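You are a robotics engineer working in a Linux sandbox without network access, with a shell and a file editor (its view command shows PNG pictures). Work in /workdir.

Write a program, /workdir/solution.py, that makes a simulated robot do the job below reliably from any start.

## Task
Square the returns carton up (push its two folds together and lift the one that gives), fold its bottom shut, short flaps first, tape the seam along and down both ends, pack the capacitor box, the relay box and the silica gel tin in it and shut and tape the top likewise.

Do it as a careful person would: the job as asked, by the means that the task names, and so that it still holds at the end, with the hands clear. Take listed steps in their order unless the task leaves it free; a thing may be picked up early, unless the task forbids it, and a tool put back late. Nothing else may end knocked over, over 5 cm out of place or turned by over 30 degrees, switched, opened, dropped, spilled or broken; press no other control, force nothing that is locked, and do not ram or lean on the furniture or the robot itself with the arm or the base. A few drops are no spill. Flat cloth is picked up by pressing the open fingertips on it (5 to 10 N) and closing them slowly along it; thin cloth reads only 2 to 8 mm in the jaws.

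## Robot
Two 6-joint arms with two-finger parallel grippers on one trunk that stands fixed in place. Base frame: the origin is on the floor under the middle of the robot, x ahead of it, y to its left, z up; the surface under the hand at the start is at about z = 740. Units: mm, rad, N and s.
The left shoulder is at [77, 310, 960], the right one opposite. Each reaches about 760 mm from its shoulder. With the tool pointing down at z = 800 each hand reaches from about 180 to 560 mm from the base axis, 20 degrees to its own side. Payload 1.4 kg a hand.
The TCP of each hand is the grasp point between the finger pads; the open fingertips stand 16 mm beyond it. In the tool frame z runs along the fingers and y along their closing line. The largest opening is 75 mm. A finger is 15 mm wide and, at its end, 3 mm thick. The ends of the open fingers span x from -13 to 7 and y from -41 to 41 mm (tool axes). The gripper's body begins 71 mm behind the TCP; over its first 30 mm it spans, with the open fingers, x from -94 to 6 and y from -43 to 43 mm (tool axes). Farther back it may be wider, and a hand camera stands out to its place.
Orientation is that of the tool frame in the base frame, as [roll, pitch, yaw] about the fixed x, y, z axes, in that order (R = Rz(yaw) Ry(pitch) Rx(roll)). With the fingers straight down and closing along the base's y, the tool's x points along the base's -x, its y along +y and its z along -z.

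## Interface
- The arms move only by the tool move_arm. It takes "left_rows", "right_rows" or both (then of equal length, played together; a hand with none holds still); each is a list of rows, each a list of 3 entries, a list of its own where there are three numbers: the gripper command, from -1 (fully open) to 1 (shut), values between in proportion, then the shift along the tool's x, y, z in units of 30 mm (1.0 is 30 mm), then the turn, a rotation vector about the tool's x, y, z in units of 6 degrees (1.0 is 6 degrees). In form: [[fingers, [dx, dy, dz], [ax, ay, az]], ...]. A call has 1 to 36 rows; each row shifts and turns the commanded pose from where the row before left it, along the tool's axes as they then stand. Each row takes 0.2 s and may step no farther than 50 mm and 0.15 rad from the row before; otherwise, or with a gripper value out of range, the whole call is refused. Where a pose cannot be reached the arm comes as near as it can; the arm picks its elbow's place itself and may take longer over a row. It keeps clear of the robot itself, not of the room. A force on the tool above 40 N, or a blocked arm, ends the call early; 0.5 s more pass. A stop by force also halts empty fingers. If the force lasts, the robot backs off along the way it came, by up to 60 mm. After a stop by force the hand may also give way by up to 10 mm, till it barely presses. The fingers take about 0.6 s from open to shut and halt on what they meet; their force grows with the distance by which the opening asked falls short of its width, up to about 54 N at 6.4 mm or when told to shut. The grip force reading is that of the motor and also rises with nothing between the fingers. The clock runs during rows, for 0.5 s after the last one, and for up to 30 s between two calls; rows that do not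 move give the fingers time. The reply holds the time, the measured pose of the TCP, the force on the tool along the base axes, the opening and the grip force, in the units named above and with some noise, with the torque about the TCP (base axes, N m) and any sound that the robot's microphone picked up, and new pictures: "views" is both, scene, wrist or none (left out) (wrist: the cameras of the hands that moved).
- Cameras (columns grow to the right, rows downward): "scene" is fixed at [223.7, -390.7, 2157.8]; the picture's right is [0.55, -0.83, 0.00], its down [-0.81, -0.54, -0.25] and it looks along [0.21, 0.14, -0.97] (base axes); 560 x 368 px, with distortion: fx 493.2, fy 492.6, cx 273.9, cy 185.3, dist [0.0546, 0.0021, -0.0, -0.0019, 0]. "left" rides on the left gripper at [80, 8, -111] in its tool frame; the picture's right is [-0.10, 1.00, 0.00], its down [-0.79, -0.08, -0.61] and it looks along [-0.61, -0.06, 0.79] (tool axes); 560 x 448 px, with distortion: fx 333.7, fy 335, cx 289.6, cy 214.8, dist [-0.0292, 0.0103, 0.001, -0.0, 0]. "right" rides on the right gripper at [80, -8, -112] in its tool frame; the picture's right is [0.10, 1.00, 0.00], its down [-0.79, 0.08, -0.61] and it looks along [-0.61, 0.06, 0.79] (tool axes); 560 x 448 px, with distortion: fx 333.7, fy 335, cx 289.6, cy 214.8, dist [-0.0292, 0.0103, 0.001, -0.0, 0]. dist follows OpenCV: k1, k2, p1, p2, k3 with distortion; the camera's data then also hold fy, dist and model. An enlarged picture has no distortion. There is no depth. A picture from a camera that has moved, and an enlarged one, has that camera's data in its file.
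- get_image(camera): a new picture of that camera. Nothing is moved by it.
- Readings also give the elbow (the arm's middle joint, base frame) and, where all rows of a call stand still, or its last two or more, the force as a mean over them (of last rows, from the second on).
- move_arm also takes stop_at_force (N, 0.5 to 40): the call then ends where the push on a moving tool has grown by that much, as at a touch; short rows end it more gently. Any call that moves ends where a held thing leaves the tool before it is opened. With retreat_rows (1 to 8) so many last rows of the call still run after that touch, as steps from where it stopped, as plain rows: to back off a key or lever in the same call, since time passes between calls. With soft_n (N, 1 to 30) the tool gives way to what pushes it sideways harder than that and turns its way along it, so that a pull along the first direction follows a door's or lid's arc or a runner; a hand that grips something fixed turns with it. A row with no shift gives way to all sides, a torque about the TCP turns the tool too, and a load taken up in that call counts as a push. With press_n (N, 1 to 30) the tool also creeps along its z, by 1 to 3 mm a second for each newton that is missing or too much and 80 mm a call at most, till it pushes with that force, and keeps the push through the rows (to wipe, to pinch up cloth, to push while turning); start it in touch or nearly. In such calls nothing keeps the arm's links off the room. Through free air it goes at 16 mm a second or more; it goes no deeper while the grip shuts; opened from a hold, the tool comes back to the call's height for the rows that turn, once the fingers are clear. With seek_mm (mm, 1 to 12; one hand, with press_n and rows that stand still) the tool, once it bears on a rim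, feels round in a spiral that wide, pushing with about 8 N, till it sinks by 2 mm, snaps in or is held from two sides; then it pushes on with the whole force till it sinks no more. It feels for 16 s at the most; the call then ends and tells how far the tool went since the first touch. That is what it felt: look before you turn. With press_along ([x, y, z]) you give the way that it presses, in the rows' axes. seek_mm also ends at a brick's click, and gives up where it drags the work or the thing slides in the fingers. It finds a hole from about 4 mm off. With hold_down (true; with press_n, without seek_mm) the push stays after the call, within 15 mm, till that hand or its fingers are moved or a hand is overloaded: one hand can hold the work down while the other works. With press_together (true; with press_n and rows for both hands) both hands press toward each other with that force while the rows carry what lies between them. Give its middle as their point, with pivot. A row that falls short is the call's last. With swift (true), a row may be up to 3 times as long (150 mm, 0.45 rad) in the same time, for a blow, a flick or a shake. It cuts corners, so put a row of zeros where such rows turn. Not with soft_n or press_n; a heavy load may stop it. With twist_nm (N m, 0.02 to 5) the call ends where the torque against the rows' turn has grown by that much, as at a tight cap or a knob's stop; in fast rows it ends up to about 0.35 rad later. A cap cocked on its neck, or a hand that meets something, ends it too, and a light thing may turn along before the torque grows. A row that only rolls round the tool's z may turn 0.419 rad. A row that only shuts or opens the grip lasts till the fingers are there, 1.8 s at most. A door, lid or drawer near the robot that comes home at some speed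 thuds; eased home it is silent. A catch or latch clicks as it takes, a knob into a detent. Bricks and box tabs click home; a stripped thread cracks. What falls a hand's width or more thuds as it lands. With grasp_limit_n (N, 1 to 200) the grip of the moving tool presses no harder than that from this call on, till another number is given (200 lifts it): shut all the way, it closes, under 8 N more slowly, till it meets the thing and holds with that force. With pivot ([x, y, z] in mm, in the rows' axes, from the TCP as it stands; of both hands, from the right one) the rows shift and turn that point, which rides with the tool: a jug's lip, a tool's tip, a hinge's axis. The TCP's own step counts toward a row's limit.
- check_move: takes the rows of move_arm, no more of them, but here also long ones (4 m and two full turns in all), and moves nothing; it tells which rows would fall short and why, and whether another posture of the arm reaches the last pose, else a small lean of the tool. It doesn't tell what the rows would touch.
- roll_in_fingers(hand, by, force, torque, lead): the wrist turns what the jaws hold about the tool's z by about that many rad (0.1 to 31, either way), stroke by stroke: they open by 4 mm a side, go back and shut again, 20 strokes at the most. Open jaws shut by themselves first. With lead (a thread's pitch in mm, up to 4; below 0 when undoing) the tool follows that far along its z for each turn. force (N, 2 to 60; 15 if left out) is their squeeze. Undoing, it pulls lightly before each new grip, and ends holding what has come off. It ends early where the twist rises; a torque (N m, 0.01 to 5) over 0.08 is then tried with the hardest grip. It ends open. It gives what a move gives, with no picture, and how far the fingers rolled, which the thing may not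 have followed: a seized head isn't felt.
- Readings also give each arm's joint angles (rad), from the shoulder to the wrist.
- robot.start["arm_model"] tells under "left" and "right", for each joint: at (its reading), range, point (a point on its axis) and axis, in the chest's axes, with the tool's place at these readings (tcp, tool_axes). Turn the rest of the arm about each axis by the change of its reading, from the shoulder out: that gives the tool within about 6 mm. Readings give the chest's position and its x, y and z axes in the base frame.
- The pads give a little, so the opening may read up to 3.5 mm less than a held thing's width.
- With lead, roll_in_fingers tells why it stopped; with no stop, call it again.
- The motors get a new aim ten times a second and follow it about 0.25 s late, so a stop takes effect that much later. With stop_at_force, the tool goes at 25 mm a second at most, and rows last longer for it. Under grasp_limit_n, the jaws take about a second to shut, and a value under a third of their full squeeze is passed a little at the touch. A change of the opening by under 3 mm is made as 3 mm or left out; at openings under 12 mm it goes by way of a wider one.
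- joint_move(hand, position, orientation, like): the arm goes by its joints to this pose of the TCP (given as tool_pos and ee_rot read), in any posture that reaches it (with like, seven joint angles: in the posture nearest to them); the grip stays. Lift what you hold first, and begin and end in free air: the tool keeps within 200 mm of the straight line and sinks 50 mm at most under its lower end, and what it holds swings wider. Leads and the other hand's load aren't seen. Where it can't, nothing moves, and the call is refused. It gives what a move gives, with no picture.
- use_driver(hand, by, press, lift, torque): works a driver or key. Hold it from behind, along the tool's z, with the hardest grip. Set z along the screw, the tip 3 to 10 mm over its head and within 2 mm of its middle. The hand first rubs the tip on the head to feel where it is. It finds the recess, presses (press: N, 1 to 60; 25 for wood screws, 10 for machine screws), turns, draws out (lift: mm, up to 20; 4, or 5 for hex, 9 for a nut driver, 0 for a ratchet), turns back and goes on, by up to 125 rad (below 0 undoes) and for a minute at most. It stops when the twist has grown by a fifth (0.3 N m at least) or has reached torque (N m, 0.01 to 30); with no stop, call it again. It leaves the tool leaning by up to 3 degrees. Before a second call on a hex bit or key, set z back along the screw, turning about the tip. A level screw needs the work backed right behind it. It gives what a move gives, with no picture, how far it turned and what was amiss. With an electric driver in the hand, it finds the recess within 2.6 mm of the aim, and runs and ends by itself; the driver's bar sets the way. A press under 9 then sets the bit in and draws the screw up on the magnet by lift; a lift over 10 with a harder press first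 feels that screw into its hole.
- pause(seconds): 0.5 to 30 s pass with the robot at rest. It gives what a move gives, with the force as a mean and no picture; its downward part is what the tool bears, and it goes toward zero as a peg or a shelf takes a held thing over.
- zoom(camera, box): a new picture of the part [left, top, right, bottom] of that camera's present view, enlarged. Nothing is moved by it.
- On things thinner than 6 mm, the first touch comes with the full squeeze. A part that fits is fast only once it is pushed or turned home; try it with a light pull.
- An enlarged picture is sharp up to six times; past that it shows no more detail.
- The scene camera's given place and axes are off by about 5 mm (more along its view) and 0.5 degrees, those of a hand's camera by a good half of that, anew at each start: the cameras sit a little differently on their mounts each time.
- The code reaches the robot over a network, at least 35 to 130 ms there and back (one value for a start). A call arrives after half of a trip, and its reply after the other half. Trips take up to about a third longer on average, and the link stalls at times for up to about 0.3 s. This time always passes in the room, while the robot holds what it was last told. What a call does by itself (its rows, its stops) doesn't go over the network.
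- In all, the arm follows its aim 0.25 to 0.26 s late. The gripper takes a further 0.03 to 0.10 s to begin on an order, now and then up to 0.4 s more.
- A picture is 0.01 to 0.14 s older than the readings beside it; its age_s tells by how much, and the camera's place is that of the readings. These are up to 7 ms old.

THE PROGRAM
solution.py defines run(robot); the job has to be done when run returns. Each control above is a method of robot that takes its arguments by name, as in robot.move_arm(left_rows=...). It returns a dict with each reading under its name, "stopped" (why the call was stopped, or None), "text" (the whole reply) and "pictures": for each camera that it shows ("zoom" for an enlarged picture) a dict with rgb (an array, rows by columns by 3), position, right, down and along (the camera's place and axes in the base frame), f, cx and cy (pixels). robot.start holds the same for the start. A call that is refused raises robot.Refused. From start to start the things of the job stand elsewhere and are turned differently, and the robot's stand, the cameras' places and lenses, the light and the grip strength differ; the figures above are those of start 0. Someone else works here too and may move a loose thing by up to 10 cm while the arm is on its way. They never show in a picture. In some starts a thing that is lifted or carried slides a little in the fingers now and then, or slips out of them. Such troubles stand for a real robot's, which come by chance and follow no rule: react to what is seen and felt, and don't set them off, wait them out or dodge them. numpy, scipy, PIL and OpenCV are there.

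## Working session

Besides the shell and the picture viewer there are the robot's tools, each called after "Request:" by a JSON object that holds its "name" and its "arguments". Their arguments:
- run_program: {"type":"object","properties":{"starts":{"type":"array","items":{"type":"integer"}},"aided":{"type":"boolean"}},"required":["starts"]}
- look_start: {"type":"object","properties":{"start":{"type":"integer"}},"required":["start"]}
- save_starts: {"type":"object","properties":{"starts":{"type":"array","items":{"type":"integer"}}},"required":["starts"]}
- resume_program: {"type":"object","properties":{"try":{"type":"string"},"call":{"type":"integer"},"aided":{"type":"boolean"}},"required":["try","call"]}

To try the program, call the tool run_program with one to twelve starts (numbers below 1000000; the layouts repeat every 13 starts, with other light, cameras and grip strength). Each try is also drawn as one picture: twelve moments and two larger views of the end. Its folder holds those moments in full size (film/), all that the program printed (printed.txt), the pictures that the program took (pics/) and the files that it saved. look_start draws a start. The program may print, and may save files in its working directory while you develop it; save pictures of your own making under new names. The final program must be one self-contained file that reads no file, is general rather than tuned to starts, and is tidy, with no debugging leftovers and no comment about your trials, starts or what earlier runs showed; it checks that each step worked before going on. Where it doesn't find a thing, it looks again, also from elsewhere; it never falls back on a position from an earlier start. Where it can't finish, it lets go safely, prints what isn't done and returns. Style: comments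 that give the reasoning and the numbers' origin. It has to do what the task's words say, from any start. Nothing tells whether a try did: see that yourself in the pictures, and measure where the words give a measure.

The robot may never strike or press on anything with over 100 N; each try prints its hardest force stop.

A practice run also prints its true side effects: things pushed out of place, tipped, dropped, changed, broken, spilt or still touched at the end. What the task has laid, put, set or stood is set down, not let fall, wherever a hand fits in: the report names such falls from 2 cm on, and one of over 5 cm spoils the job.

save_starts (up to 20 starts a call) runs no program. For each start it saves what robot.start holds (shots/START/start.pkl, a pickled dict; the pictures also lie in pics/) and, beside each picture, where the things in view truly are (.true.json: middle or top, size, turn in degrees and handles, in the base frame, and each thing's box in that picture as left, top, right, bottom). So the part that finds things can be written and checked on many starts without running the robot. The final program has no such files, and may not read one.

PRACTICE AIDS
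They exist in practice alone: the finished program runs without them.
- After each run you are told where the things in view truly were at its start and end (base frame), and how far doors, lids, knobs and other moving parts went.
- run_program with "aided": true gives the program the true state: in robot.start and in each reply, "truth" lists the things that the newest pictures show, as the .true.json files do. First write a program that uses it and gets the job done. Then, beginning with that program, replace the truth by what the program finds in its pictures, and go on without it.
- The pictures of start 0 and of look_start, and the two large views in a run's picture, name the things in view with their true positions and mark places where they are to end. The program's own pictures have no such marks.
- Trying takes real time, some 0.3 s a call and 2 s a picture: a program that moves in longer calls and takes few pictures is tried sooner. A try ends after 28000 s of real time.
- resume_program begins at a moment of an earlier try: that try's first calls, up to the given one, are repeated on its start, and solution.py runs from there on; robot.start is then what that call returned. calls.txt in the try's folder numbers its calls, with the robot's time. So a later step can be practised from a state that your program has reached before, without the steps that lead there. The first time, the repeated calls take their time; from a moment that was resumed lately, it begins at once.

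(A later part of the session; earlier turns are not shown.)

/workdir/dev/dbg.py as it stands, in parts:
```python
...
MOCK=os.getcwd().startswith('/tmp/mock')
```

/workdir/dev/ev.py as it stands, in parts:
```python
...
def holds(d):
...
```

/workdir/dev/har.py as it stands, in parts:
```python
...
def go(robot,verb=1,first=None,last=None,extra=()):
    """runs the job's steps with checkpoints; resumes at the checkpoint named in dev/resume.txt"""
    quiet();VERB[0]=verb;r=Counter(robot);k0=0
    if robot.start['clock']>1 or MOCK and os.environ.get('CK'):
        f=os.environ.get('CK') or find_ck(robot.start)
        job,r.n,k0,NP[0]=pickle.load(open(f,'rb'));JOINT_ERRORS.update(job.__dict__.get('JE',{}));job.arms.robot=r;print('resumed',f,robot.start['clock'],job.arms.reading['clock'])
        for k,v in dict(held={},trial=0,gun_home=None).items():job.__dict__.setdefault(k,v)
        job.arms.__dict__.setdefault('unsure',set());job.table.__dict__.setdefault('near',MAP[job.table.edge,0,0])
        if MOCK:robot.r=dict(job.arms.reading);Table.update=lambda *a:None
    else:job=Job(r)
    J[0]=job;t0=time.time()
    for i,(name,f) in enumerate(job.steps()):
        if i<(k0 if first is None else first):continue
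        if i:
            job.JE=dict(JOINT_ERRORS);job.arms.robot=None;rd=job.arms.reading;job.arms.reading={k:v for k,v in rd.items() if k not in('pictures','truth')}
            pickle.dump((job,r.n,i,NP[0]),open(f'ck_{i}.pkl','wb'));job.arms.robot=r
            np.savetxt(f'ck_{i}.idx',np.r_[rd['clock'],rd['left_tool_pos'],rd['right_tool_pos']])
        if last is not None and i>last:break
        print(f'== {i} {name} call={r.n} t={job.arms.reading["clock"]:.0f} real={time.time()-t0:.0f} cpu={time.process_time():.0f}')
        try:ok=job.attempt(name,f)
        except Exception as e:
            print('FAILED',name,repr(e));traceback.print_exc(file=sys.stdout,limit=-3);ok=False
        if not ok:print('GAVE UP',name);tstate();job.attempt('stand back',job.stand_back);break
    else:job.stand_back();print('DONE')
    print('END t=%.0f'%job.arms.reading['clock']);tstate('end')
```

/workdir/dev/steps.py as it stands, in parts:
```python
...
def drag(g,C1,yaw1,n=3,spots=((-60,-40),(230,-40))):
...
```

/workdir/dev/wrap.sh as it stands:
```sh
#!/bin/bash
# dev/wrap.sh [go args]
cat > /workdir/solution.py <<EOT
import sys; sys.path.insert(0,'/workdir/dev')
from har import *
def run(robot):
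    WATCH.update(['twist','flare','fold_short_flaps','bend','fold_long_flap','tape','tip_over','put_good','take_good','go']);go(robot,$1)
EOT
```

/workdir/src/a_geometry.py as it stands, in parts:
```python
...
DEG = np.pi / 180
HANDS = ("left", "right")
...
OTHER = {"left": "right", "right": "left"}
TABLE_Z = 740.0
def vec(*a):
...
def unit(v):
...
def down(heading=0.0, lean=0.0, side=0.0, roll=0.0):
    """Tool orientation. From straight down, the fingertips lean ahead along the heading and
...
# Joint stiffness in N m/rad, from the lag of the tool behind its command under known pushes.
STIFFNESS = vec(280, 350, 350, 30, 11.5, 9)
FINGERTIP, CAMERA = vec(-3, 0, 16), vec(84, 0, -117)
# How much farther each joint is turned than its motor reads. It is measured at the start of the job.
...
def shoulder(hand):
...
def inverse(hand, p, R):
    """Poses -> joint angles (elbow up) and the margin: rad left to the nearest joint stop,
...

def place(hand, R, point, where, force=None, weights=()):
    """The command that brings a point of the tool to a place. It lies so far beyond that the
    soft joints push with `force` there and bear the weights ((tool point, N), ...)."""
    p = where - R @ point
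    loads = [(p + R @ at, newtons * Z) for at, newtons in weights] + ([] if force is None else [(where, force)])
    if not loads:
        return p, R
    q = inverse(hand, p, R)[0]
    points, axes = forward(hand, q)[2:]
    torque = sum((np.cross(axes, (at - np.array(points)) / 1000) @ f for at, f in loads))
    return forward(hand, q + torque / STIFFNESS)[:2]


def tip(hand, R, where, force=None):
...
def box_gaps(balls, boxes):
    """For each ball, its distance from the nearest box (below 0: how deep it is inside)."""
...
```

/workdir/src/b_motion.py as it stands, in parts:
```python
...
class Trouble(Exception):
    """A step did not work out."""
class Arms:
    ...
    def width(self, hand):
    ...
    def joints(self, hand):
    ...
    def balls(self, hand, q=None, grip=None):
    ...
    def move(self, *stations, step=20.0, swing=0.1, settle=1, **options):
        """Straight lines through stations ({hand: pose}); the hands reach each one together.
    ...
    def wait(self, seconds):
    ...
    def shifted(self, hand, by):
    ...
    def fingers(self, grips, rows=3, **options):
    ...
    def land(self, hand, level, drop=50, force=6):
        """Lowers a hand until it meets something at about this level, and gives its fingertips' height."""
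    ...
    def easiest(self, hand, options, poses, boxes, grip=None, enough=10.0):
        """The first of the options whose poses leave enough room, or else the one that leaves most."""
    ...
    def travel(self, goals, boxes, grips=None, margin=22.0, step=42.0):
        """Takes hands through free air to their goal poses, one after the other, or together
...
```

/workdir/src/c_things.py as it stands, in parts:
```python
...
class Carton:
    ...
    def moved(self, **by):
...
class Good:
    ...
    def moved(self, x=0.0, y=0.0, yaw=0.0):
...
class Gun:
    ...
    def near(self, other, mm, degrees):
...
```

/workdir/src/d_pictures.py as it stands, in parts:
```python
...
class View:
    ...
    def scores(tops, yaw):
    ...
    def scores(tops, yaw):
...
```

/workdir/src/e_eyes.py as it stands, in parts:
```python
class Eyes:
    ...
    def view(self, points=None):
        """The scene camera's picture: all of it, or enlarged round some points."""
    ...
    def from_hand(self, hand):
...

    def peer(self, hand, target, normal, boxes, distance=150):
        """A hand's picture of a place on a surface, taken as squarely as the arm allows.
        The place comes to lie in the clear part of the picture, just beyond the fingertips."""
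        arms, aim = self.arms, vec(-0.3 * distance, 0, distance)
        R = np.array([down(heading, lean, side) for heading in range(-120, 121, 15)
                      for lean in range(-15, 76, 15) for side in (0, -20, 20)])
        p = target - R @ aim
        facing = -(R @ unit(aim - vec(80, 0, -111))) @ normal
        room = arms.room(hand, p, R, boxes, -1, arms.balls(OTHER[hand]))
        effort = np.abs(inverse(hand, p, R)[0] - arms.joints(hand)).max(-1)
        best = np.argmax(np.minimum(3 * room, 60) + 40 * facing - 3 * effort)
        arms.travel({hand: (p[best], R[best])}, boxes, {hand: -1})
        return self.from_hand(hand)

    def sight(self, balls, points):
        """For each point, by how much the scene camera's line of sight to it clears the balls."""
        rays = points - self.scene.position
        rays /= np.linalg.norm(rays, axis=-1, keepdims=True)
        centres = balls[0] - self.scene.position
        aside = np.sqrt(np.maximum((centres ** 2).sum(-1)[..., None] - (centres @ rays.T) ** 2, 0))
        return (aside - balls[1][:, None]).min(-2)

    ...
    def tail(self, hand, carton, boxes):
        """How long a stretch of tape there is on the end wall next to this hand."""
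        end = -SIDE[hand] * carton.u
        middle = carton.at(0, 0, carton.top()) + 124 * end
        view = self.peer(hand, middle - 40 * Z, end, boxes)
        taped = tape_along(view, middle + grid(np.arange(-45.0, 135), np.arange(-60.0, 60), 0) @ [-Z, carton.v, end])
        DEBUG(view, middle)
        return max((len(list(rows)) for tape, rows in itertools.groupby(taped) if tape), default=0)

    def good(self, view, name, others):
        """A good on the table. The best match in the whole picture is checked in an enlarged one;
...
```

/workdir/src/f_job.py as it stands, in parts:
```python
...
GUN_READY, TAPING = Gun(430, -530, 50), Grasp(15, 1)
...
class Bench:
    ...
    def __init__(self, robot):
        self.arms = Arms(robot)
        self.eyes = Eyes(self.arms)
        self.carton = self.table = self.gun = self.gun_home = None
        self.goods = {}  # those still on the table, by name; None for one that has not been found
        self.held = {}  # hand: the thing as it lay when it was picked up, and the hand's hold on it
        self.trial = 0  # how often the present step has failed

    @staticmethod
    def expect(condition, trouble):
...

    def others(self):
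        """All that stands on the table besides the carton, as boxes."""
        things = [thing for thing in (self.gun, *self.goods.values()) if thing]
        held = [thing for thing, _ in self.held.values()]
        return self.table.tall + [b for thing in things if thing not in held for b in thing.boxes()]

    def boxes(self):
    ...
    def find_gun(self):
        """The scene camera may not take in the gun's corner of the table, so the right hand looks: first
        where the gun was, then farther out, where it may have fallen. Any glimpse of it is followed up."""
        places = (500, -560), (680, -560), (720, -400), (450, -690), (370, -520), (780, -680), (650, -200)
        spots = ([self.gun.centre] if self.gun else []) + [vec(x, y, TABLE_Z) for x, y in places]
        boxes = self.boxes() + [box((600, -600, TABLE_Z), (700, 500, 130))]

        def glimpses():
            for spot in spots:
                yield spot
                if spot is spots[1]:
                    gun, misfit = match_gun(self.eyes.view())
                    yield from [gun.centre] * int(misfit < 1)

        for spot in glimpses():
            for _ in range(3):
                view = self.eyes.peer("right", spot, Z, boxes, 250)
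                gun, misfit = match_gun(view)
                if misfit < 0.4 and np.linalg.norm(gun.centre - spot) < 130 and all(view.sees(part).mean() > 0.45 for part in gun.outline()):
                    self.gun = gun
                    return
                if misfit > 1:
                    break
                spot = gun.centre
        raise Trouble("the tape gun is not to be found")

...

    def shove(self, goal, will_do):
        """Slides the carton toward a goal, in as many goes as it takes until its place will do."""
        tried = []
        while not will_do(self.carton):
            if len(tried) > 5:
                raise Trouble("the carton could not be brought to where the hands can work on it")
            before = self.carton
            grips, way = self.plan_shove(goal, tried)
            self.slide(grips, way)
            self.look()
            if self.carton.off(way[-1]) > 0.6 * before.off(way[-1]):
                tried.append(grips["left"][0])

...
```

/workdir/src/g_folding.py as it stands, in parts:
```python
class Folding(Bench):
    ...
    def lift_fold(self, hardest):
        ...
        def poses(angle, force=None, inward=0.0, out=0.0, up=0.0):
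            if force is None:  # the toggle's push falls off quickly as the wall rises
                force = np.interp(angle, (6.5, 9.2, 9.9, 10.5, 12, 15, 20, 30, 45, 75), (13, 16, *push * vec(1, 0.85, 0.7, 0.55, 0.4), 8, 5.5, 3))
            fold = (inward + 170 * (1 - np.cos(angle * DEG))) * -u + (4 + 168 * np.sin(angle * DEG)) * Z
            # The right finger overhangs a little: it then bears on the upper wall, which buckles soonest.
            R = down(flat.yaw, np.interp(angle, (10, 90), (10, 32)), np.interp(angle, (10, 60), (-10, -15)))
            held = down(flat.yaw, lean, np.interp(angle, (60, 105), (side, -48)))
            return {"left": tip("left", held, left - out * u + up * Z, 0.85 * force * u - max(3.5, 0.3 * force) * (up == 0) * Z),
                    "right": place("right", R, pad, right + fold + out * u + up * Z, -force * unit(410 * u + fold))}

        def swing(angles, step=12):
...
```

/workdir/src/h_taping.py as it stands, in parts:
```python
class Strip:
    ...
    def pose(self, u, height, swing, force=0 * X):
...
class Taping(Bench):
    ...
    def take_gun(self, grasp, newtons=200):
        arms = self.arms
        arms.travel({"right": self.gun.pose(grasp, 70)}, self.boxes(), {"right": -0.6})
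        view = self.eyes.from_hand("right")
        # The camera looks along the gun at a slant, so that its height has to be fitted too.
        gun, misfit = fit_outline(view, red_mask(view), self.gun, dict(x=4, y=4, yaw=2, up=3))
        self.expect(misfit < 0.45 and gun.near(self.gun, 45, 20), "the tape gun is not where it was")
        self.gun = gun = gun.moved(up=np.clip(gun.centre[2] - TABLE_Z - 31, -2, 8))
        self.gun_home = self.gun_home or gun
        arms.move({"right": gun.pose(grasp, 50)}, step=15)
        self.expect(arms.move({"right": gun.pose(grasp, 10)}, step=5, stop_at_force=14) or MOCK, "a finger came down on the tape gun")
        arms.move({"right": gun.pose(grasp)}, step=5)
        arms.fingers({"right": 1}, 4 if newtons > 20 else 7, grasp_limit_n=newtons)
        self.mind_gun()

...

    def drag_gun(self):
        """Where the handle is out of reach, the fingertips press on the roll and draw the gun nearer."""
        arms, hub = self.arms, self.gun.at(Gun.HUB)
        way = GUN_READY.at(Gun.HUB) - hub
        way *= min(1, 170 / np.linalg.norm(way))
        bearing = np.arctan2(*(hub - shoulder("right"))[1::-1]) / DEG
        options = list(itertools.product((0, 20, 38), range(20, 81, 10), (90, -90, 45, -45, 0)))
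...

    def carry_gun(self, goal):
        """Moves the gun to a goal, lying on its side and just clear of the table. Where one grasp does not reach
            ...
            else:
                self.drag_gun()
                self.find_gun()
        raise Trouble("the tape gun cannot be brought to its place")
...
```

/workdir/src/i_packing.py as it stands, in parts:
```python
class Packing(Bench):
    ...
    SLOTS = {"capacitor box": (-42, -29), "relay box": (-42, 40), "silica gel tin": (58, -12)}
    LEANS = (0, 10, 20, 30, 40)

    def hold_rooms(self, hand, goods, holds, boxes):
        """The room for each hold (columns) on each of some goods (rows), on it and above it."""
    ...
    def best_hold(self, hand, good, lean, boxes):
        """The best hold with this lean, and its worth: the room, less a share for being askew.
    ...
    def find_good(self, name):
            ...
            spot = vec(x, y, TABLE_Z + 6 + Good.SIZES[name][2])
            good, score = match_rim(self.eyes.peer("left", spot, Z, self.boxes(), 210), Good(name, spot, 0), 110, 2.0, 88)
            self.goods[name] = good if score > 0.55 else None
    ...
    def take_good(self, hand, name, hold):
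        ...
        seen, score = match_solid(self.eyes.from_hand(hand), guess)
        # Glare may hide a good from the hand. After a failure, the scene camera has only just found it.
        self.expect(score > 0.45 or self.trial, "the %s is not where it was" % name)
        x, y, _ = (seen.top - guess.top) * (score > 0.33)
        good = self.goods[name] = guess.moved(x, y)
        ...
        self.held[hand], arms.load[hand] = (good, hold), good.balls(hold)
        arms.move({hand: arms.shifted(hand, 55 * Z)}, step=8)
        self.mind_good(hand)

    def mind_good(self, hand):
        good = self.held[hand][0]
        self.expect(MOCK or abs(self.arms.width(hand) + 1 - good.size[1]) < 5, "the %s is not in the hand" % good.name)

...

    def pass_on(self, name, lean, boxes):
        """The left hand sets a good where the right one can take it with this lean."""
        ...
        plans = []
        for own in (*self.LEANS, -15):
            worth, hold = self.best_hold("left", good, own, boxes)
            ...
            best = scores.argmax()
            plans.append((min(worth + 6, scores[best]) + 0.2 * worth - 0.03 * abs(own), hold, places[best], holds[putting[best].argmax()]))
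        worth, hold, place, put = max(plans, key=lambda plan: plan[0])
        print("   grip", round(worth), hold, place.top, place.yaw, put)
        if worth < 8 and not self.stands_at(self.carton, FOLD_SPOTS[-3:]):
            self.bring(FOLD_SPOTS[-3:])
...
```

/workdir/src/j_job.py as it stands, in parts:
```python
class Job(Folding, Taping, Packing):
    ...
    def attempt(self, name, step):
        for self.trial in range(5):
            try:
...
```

```bash
cd /workdir; export OMP_NUM_THREADS=1; cat > /tmp/e.py <<'EOF'
import sys; sys.path.insert(0,'dev'); from sub import *
# stiffness under a hard push
sub('a_geometry.py','''STIFFNESS = vec(280, 350, 350, 30, 11.5, 9)
''','''# Under light ones, friction bears much of the load on the wrist's pitch.
STIFFNESS, HARD_STIFFNESS = vec(280, 350, 350, 30, 11.5, 9), vec(300, 350, 350, 15, 12, 9.5)
''')
sub('a_geometry.py','def place(hand, R, point, where, force=None, weights=()):','def place(hand, R, point, where, force=None, weights=(), stiffness=STIFFNESS):')
sub('a_geometry.py','q + torque / STIFFNESS','q + torque / stiffness')
sub('g_folding.py','''            return {"left": tip("left", held, left - out * u + up * Z, 0.85 * force * u - max(3.5, 0.3 * force) * (up == 0) * Z),
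                    "right": place("right", R, pad, right + fold + out * u + up * Z, -force * unit(410 * u + fold))}
''','''            stand, soft = 0.85 * force * u - max(3.5, 0.3 * force) * (up == 0) * Z, HARD_STIFFNESS if force > 10 else STIFFNESS
            return {"left": place("left", held, FINGERTIP, left - out * u + up * Z, stand, (), soft),
                    "right": place("right", R, pad, right + fold + out * u + up * Z, -force * unit(410 * u + fold), (), soft)}
''')
sub('g_folding.py','soft = 0.85 * force * u - max(3.5, 0.3 * force) * (up == 0) * Z, HARD_STIFFNESS if force > 10 else STIFFNESS','''soft = 0.85 * force * u - max(3.5, 0.3 * force) * (up == 0) * Z, HARD''')
sub('g_folding.py','''            stand, soft = 0.85 * force * u - max(3.5, 0.3 * force) * (up == 0) * Z, HARD
''','''            stand = 0.85 * force * u - max(3.5, 0.3 * force) * (up == 0) * Z
            soft = STIFFNESS + np.clip(force / 10 - 0.8, 0, 1) * (HARD_STIFFNESS - STIFFNESS)
''')
# peer
cut('e_eyes.py','    def peer(','    def sight(','''    def peer(self, hand, target, normal, boxes, distances):
        """A hand's picture of a place on a surface, taken as squarely as the arm allows.
        The place comes to lie in the clear part of the picture, just beyond the fingertips."""
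        arms = self.arms
        heading, lean, side, distance = vec(*itertools.product(range(-120, 121, 15), range(-15, 76, 15), (0, -20, 20), distances)).T
        R = down(heading, lean, side)
        p = target - distance[:, None] * (R @ vec(-0.3, 0, 1))
        eye = p + R @ CAMERA - target
        room = arms.room(hand, p, R, boxes, -1, arms.balls(OTHER[hand]))
        effort = np.abs(inverse(hand, p, R)[0] - arms.joints(hand)).max(-1)
        best = np.argmax(np.minimum(4 * room, 60) + 70 * (eye @ normal) / np.linalg.norm(eye, axis=1) - 3 * effort)
        arms.travel({hand: (p[best], R[best])}, boxes, {hand: -1})
        return self.from_hand(hand)

''')
sub('e_eyes.py','end, boxes)\n','end, boxes, (100, 150))\n')
sub('f_job.py','Z, boxes, 250)','Z, boxes, [250])')
sub('i_packing.py','Z, self.boxes(), 210)','Z, self.boxes(), [210])')
sub('f_job.py','''        self.trial = 0  # how often the present step has failed
''','''        self.trial = 0  # how often the present step has failed
        self.missed = 0 * Z  # where a hand last looked for a thing in vain
''')
sub('f_job.py','''    def others(self):''','''    def confirm(self, seen, where, name):
        """A hand that does not see what it is about to take has it looked for anew.
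        If it is then found in the same place, it was only glare that hid it."""
        again, self.missed = np.linalg.norm(where - self.missed) < 15, where * (not seen)
        self.expect(seen or again, "the %s is not where it was" % name)

    def others(self):''')
sub('f_job.py','''    def shove(self, goal, will_do):''','''    def drag(self, hand, middle, radius, way, newtons):
        """A thing that the jaws cannot get at is drawn along a way by the fingertips, which press
        on its top within a radius of its middle."""
        arms, bearing = self.arms, np.arctan2(*(middle - shoulder(hand))[1::-1]) / DEG

        def poses(option, up=0.0):
            share, lean, roll = option
            return [tip(hand, down(bearing, lean, 0, roll), middle + share * radius * unit(way) + done * way + (height + up) * Z, -force * Z)
                    for done, height, force in ((0, 35, 0), (0, 0, 0), (0, 0, newtons), (1, 0, newtons), (1, 0, -5), (1, 40, -5))]

        options = itertools.product((0.5, 1), range(20, 81, 10), (90, -90, 45, -45, 0))
        option = arms.easiest(hand, options, lambda option: poses(option)[:2], self.boxes(), 1, 3)
        arms.travel({hand: poses(option)[0]}, self.boxes(), {hand: 1})
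        up = arms.land(hand, middle[2], 60) - middle[2]
        print("   grip", option, up)
        arms.move(*[{hand: pose} for pose in (poses(option, up)[2:] if up > -18 else poses(option)[:1])], step=10)

    def shove(self, goal, will_do):''')
cut('h_taping.py','    def drag_gun(','    def carry_gun(','')
sub('h_taping.py','''                self.drag_gun()
''','''                way = GUN_READY.at(Gun.HUB) - gun.at(Gun.HUB)
                self.drag("right", gun.at(Gun.HUB), 38, way * min(1, 170 / np.linalg.norm(way)), 10)
''')
sub('h_taping.py','''        # The camera looks along the gun at a slant, so that its height has to be fitted too.
''','''        # The camera looks along the gun at a slant: glare bleaches it, and its height has to be fitted too.
        view.hidden |= view.rgb.min(-1) > 215
''')
sub('h_taping.py','''        self.expect(misfit < 0.45 and gun.near(self.gun, 45, 20), "the tape gun is not where it was")
        self.gun = gun = gun.moved(up=np.clip(gun.centre[2] - TABLE_Z - 31, -2, 8))
''','''        seen = misfit < 0.45 and gun.near(self.gun, 45, 20)
        self.confirm(seen, self.gun.centre, "tape gun")
        self.gun = gun = gun.moved(up=np.clip(gun.centre[2] - TABLE_Z - 31, -2, 8)) if seen else self.gun
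''')
# goods
sub('i_packing.py','''        # Glare may hide a good from the hand. After a failure, the scene camera has only just found it.
        self.expect(score > 0.45 or self.trial, "the %s is not where it was" % name)
''','''        self.confirm(score > 0.45, guess.top, name)
''')
sub('i_packing.py','''        arms.move({hand: arms.shifted(hand, 55 * Z)}, step=8)
        self.mind_good(hand)
''','''        above = {hand: arms.shifted(hand, 55 * Z)}
        if not arms.move(above, step=8):  # a box that settles in the jaws ends the move as if it had left them
            arms.move(above, step=8)
        self.mind_good(hand)
''')
sub('i_packing.py','''MOCK or abs(self.arms.width(hand) + 1 - good.size[1]) < 5''','''MOCK or -6 < self.arms.width(hand) - good.size[1] < 12''')
sub('i_packing.py','''        good = self.held[hand][0]
''','''        good = self.held[hand][0]  # held askew, it reads wider than it is
''')
sub('i_packing.py','''        arms = self.arms
        self.mind_good(hand)
        arms.move({hand: good.pose(hold, 25)}, step=10)''','''        arms = self.arms
        arms.move({hand: good.pose(hold, 25)}, step=10)''')
sub('i_packing.py','''        self.mind_good(hand)
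        arms.fingers({hand: 1 - (good.size[1] + 10) / 37.5})
''','''        self.expect(MOCK or arms.width(hand) > 20, "the %s is not in the hand" % good.name)
        arms.fingers({hand: max(1 - (max(arms.width(hand), good.size[1]) + 10) / 37.5, -1)})
''')
sub('i_packing.py','LEANS = (0, 10, 20, 30, 40)','LEANS = (0, 10, 20, 30, 40, 50, -15)')
sub('i_packing.py','for own in (*self.LEANS, -15):','for own in self.LEANS:')
sub('i_packing.py','''hold, places[best], holds[putting[best].argmax()]))
        worth, hold, place, put = max(plans, key=lambda plan: plan[0])
        print("   grip", round(worth), hold, place.top, place.yaw, put)
        if worth < 8 and not''','''hold, scores[best], places[best], holds[putting[best].argmax()]))
        _, hold, room, place, put = max(plans, key=lambda plan: plan[0])
        print("   grip", round(_), hold, room, place.top, place.yaw, put)
        if self.hold_rooms("left", [good], [hold], boxes) < -2:
            self.draw_out(good, boxes)
            raise Trouble("the %s had to be drawn within reach" % name)
        if room < 7 and not''')
sub('i_packing.py','''    def pass_on(self''','''    def draw_out(self, good, boxes):
        """Drags a good that lies too far out, or hemmed in, to where the left hand can take it."""
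        def worth(way):
            clear = min(box_gaps((good.top + share * way + good.rim()[0] - 15 * Z, 0), boxes).min() for share in (0.5, 1))
            return max(self.best_hold("left", good.moved(*way[:2]), lean, boxes)[0] for lean in (0, 20, 40)) + 10 * min(clear, 0)

        self.drag("left", good.top, 20, max((length * way for length in (40, 80) for way in CIRCLE[::4]), key=worth), 6)

    def pass_on(self''')
sub('j_job.py','''        arms = self.arms
        for hand in HANDS:
            if hand in self.held and''','''        arms = self.arms
        arms.wait(1.5)  # jaws that have lost their hold take a second to shut
        for hand in HANDS:
            if hand in self.held and''')
sub('j_job.py','range(5)','range(7)')
sub('dev/har.py',"dict(held={},trial=0,gun_home=None)","dict(held={},trial=0,gun_home=None,missed=0*Z)")
EOF
python3 /tmp/e.py; grep -n "self.trial" src/*.py | cut -c1-170; LAST=11 G="Trying|GAVE|FAILED|DONE|END|Error|grip" dev/mocks.sh 102 9 129 138
```

```text
src/f_job.py:24:        self.trial = 0  # how often the present step has failed
src/f_job.py:267:        return min(map(carton.off, self.placed(carton, spots))) < (20 if self.trial else 28)
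src/g_folding.py:16:            self.lift_fold(min(24 + 2 * self.trial, 29))
src/g_folding.py:190:        if abs(askew) > 9 + 2 * self.trial:
src/g_folding.py:191:            self.twist(90 + np.sign(askew) * (38 + 3 * self.trial) + askew / 4)
src/g_folding.py:194:        self.expect(abs(self.carton.skew - 90) < 9 + 2 * self.trial, "the carton does not stay square")
src/g_folding.py:214:        hand, grip = np.unravel_index(np.argmax(worth + 2 * self.trial * self.arms.random.random(worth.shape)), worth.shape)
src/g_folding.py:335:        if self.trial:
src/g_folding.py:376:        self.expect(self.carton.flaps[side] > 44 - self.trial, "a long flap stands open")
src/i_packing.py:126:        if self.trial or not self.goods[name]:
src/j_job.py:63:        for self.trial in range(7):
src/j_job.py:65:                if self.trial and self.gun:
--- 129
   grip (0, 20, 0) [17.  35.5 37.3 16.8  0.   0. ]
   grip 3 (0, 40, -20) 22.0 [390.  50. 786.] 150 (180, 40, 0)
   grip (0, 25, -12) [48.  45.4 21.7 12.4  0.1  0.1]
   grip 23 (0, 30, 0) 22.0 [360.  50. 780.] 150 (180, 30, 0)
   grip (180, 30, 6) [13.1 26.2 26.2 22.7 10.5  9.4]
   grip left 2 [-60.  60.   9.  40.] 18.0 0.13 0.5
   grip {'left': array([ 0., 10., 30.]), 'right': array([ 0., 10., 30.])} {'left': array([60., 10., 30.]), 'right': array([60., 10., 30.])} [15, 15]
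   grip right 2 [105.   6.   0. -25.] 28.0 0.01 0.94
   grip right 0 [-45.  15.  27.  25.] 37.0 0.0 0.98
   grip [30. -1.  0.] 6 12.0
DONE
END t=1153
--- 138
   grip (0, 25, 0) [12.7 31.8 37.1 12.6  0.  -0. ]
   grip 15 (0, 30, -20) 15.511584753599749 [330. 170. 786.] 60 (0, 30, 0)
   grip (0, 25, -12) [42.9 45.4 21.7 12.4  0.1  0.1]
   grip 24 (0, -15, 0) 22.0 [330. 170. 780.] 60 (0, -15, 0)
   grip (180, 30, 12) [17.9 24.7 24.7 18.4  0.5  0.4]
   grip left 2 [-60.  60.   9.  40.] 15.0 0.13 0.5
   grip {'left': array([ 0., 10., 30.]), 'right': array([ 0., 10., 30.])} {'left': array([60., 10., 30.]), 'right': array([60., 10., 30.])} [15, 15]
   grip right 2 [105.   6.   0. -25.] 21.0 0.01 0.94
   grip right 0 [-45.  15.  27.  25.] 37.0 0.0 0.98
   grip [30. -1.  0.] 6 12.0
DONE
END t=1526
```

```bash
cd /workdir; export OMP_NUM_THREADS=1; cat > /tmp/e.py <<'EOF'
import sys; sys.path.insert(0,'dev'); from sub import *
sub('j_job.py','for self.trial in range(7):','for self.trial in (0, 1, 2, 3, 4, 4, 4):')
EOF
python3 /tmp/e.py; python3 dev/ck.py 102 134 1; python3 dev/ck.py 102 129 9; cat dev/flip_exp.py; dev/wrap.sh "last=1"
```

```text
call 52 clock 76.5 ['52 76.6 s get_image\n']
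call 331 clock 660.2 ['331 661.1 s check_move\n']
import sys; sys.path.insert(0,'/workdir/dev')
from exp import *
def G(tag):
    t=[x for n,x in truth(J[0].arms).items() if 'gun' in n];g=J[0].gun;print('GUN',tag,desc(g),g and g.side,[(x['centre'],x['yaw'],x['tilt'],x['foot_top_z']) for x in t])
def run(robot):
  try:run2(robot)
  except Exception:traceback.print_exc(file=sys.stdout,limit=-2)
def run2(robot):
    job,a=setup(robot,'090_start114',7)
    job.carton=Carton(455,-180,41,flaps=SHUT);job.gun=None;a.unsure=set(HANDS)
    a.fingers({'right':-1});job.find_gun();G('found')
    job.carry_gun(Gun(425,-555,108));job.find_gun();G('from')
    traced(Arms,'move',lambda s,r,a:G('  ') if sys._getframe(3).f_code.co_name in('flip_gun','drag_gun') else 0)
    job.flip_gun();G('flipped')
    c=job.gun.centre;pic(job.eyes.peer('right',c,Z,job.boxes(),250),'hand');G('seen');job.find_gun();G('found')
    job.carry_gun(GUN_READY);G('ready')
```

Request:
{"name": "resume_program", "arguments": {"try": "102_start134", "call": 52, "aided": true}}

```text
start 134: the program ran to its end; ended at 181 s after 41 calls; force stops 0; side effects: none; picture: runs/103_start134/film.png
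truly, at the start (base frame, mm): returns carton middle [429.0, -274.0, 742.0], turned -98.0 degrees; capacitor box middle [499.0, -38.0, 769.0], turned -115.0 degrees; returns carton inside top [385.0, -268.0, 828.0], turned -98.0 degrees; relay box middle [448.0, 64.0, 766.0], turned -110.0 degrees; silica gel tin middle [293.0, 137.0, 763.0], turned 147.0 degrees; returns carton left bottom flap middle [345.0, -227.0, 749.0], turned to 0.0 degrees (shut 90.0, open 0.0); returns carton front bottom flap middle [336.0, -261.0, 742.0], turned to 0.0 degrees (shut 90.0, open 0.0); returns carton left wall middle [434.0, -239.0, 749.0], turned to 2.0 degrees (shut 90.0, open 0.0); returns carton back bottom flap middle [312.0, -429.0, 752.0], turned to 0.0 degrees (shut 90.0, open 0.0); returns carton left top flap middle [523.0, -252.0, 749.0], turned to 0.0 degrees (shut 90.0, open 0.0); returns carton back wall middle [405.0, -442.0, 752.0], turned to 178.0 degrees (shut 90.0, open 0.0); returns carton front top flap middle [522.0, -288.0, 742.0], turned to 0.0 degrees (shut 90.0, open 0.0); returns carton back top flap middle [498.0, -456.0, 752.0], turned to 0.0 degrees (shut 90.0, open 0.0); returns board middle [446.0, 65.0, 744.0], turned -110.0 degrees
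truly, at the end (base frame, mm): returns carton middle [382.0, -268.0, 742.0], turned -70.0 degrees; capacitor box middle [499.0, -38.0, 769.0], turned -115.0 degrees; relay box middle [448.0, 64.0, 766.0], turned -110.0 degrees; silica gel tin middle [293.0, 137.0, 763.0], turned 147.0 degrees; returns carton left wall middle [354.0, -192.0, 819.0], turned to 61.5 degrees (shut 90.0, open 0.0); returns carton left top flap middle [439.0, -162.0, 819.0], turned to 1.4 degrees (shut 90.0, open 0.0); returns carton left bottom flap middle [270.0, -223.0, 819.0], turned to 0.0 degrees (shut 90.0, open 0.0); returns carton front top flap middle [470.0, -236.0, 742.0], turned to 0.1 degrees (shut 90.0, open 0.0); returns carton front bottom flap middle [294.0, -300.0, 742.0], turned to 0.1 degrees (shut 90.0, open 0.0); returns board middle [446.0, 65.0, 744.0], turned -110.0 degrees; returns carton back wall middle [410.0, -344.0, 895.0], turned to 118.5 degrees (shut 90.0, open 0.0); returns carton back bottom flap middle [322.0, -376.0, 895.0], turned to 0.0 degrees (shut 90.0, open 0.0); returns carton back top flap middle [498.0, -312.0, 895.0], turned to -0.0 degrees (shut 90.0, open 0.0); returns carton right bottom flap middle [353.0, -451.0, 817.0], turned to -0.0 degrees (shut 90.0, open 0.0); returns carton right wall middle [438.0, -421.0, 818.0], turned to 61.5 degrees (shut 90.0, open 0.0); returns carton right top flap middle [522.0, -390.0, 817.0], turned to -0.0 degrees (shut 90.0, open 0.0)
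truly, parts that move: returns carton left bottom flap turns from 90 (shut) to 0 (open) degrees: 0 at the start, 0 to 0 on the way, 0 at the end; returns carton front bottom flap turns from 90 (shut) to 0 (open) degrees: 0 at the start, 0 to 0.1 on the way, 0.1 at the end; returns carton left wall turns from 90 (shut) to 0 (open) degrees: 2 at the start, 2 to 117.6 on the way, 61.5 at the end; returns carton back bottom flap turns from 90 (shut) to 0 (open) degrees: 0 at the start, 0 to 0 on the way, 0 at the end; returns carton left top flap turns from 90 (shut) to 0 (open) degrees: 0 at the start, 0 to 1.4 on the way, 1.4 at the end; returns carton back wall turns from 90 (shut) to 0 (open) degrees: 178 at the start, 62.4 to 178 on the way, 118.5 at the end; returns carton front top flap turns from 90 (shut) to 0 (open) degrees: 0 at the start, 0 to 0.1 on the way, 0.1 at the end; returns carton back top flap turns from 90 (shut) to 0 (open) degrees: 0 at the start, 0 to 0 on the way, -0 at the end
```

```bash
cd /workdir; ls; ls dev; wc -l src/*.py; cat solution.py; cat dev/wrap.sh; ls runs | tail -20
```

```text
dev
pics
runs
shots
solution.py
src
start0
v001_fit.jpg
v001_fit.pkl
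v002_fit.jpg
v002_fit.pkl
v003_fit.jpg
v003_fit.pkl
v004_fit.jpg
v004_fit.pkl
__pycache__
band.py
cal.py
cal2.py
cal3.py
cal4.py
ck.py
dbg.py
ev.py
exp.py
face.py
feas.py
flip_exp.py
geo.py
gn.py
gt.py
har.py
kin.py
lat.py
lay.py
lib.py
log.sh
maps.py
mock.py
mocks.sh
mont.py
o.sh
opn.py
ov.sh
resume.txt
seam.py
show.sh
sol.py
sq.py
st.py
steps.py
stiff.py
sub.py
sum.py
tp.py
tp.sh
trace.py
up.py
v.sh
var
wrap.sh
   200 src/a_geometry.py
   235 src/b_motion.py
   204 src/c_things.py
   408 src/d_pictures.py
   171 src/e_eyes.py
   270 src/f_job.py
   438 src/g_folding.py
   276 src/h_taping.py
   148 src/i_packing.py
    85 src/j_job.py
  2435 total
import sys; sys.path.insert(0,'/workdir/dev')
from har import *
def run(robot):
    WATCH.update(['twist','flare','fold_short_flaps','bend','fold_long_flap','tape','tip_over','put_good','take_good','go']);go(robot,last=1)
#!/bin/bash
# dev/wrap.sh [go args]
cat > /workdir/solution.py <<EOT
import sys; sys.path.insert(0,'/workdir/dev')
from har import *
def run(robot):
    WATCH.update(['twist','flare','fold_short_flaps','bend','fold_long_flap','tape','tip_over','put_good','take_good','go']);go(robot,$1)
EOT
101_start119
101_start120
101_start121
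101_start122
101_start123
101_start124
101_start125
102_start126
102_start128
102_start129
102_start130
102_start131
102_start132
102_start133
102_start134
102_start135
102_start136
102_start137
102_start138
103_start134
```

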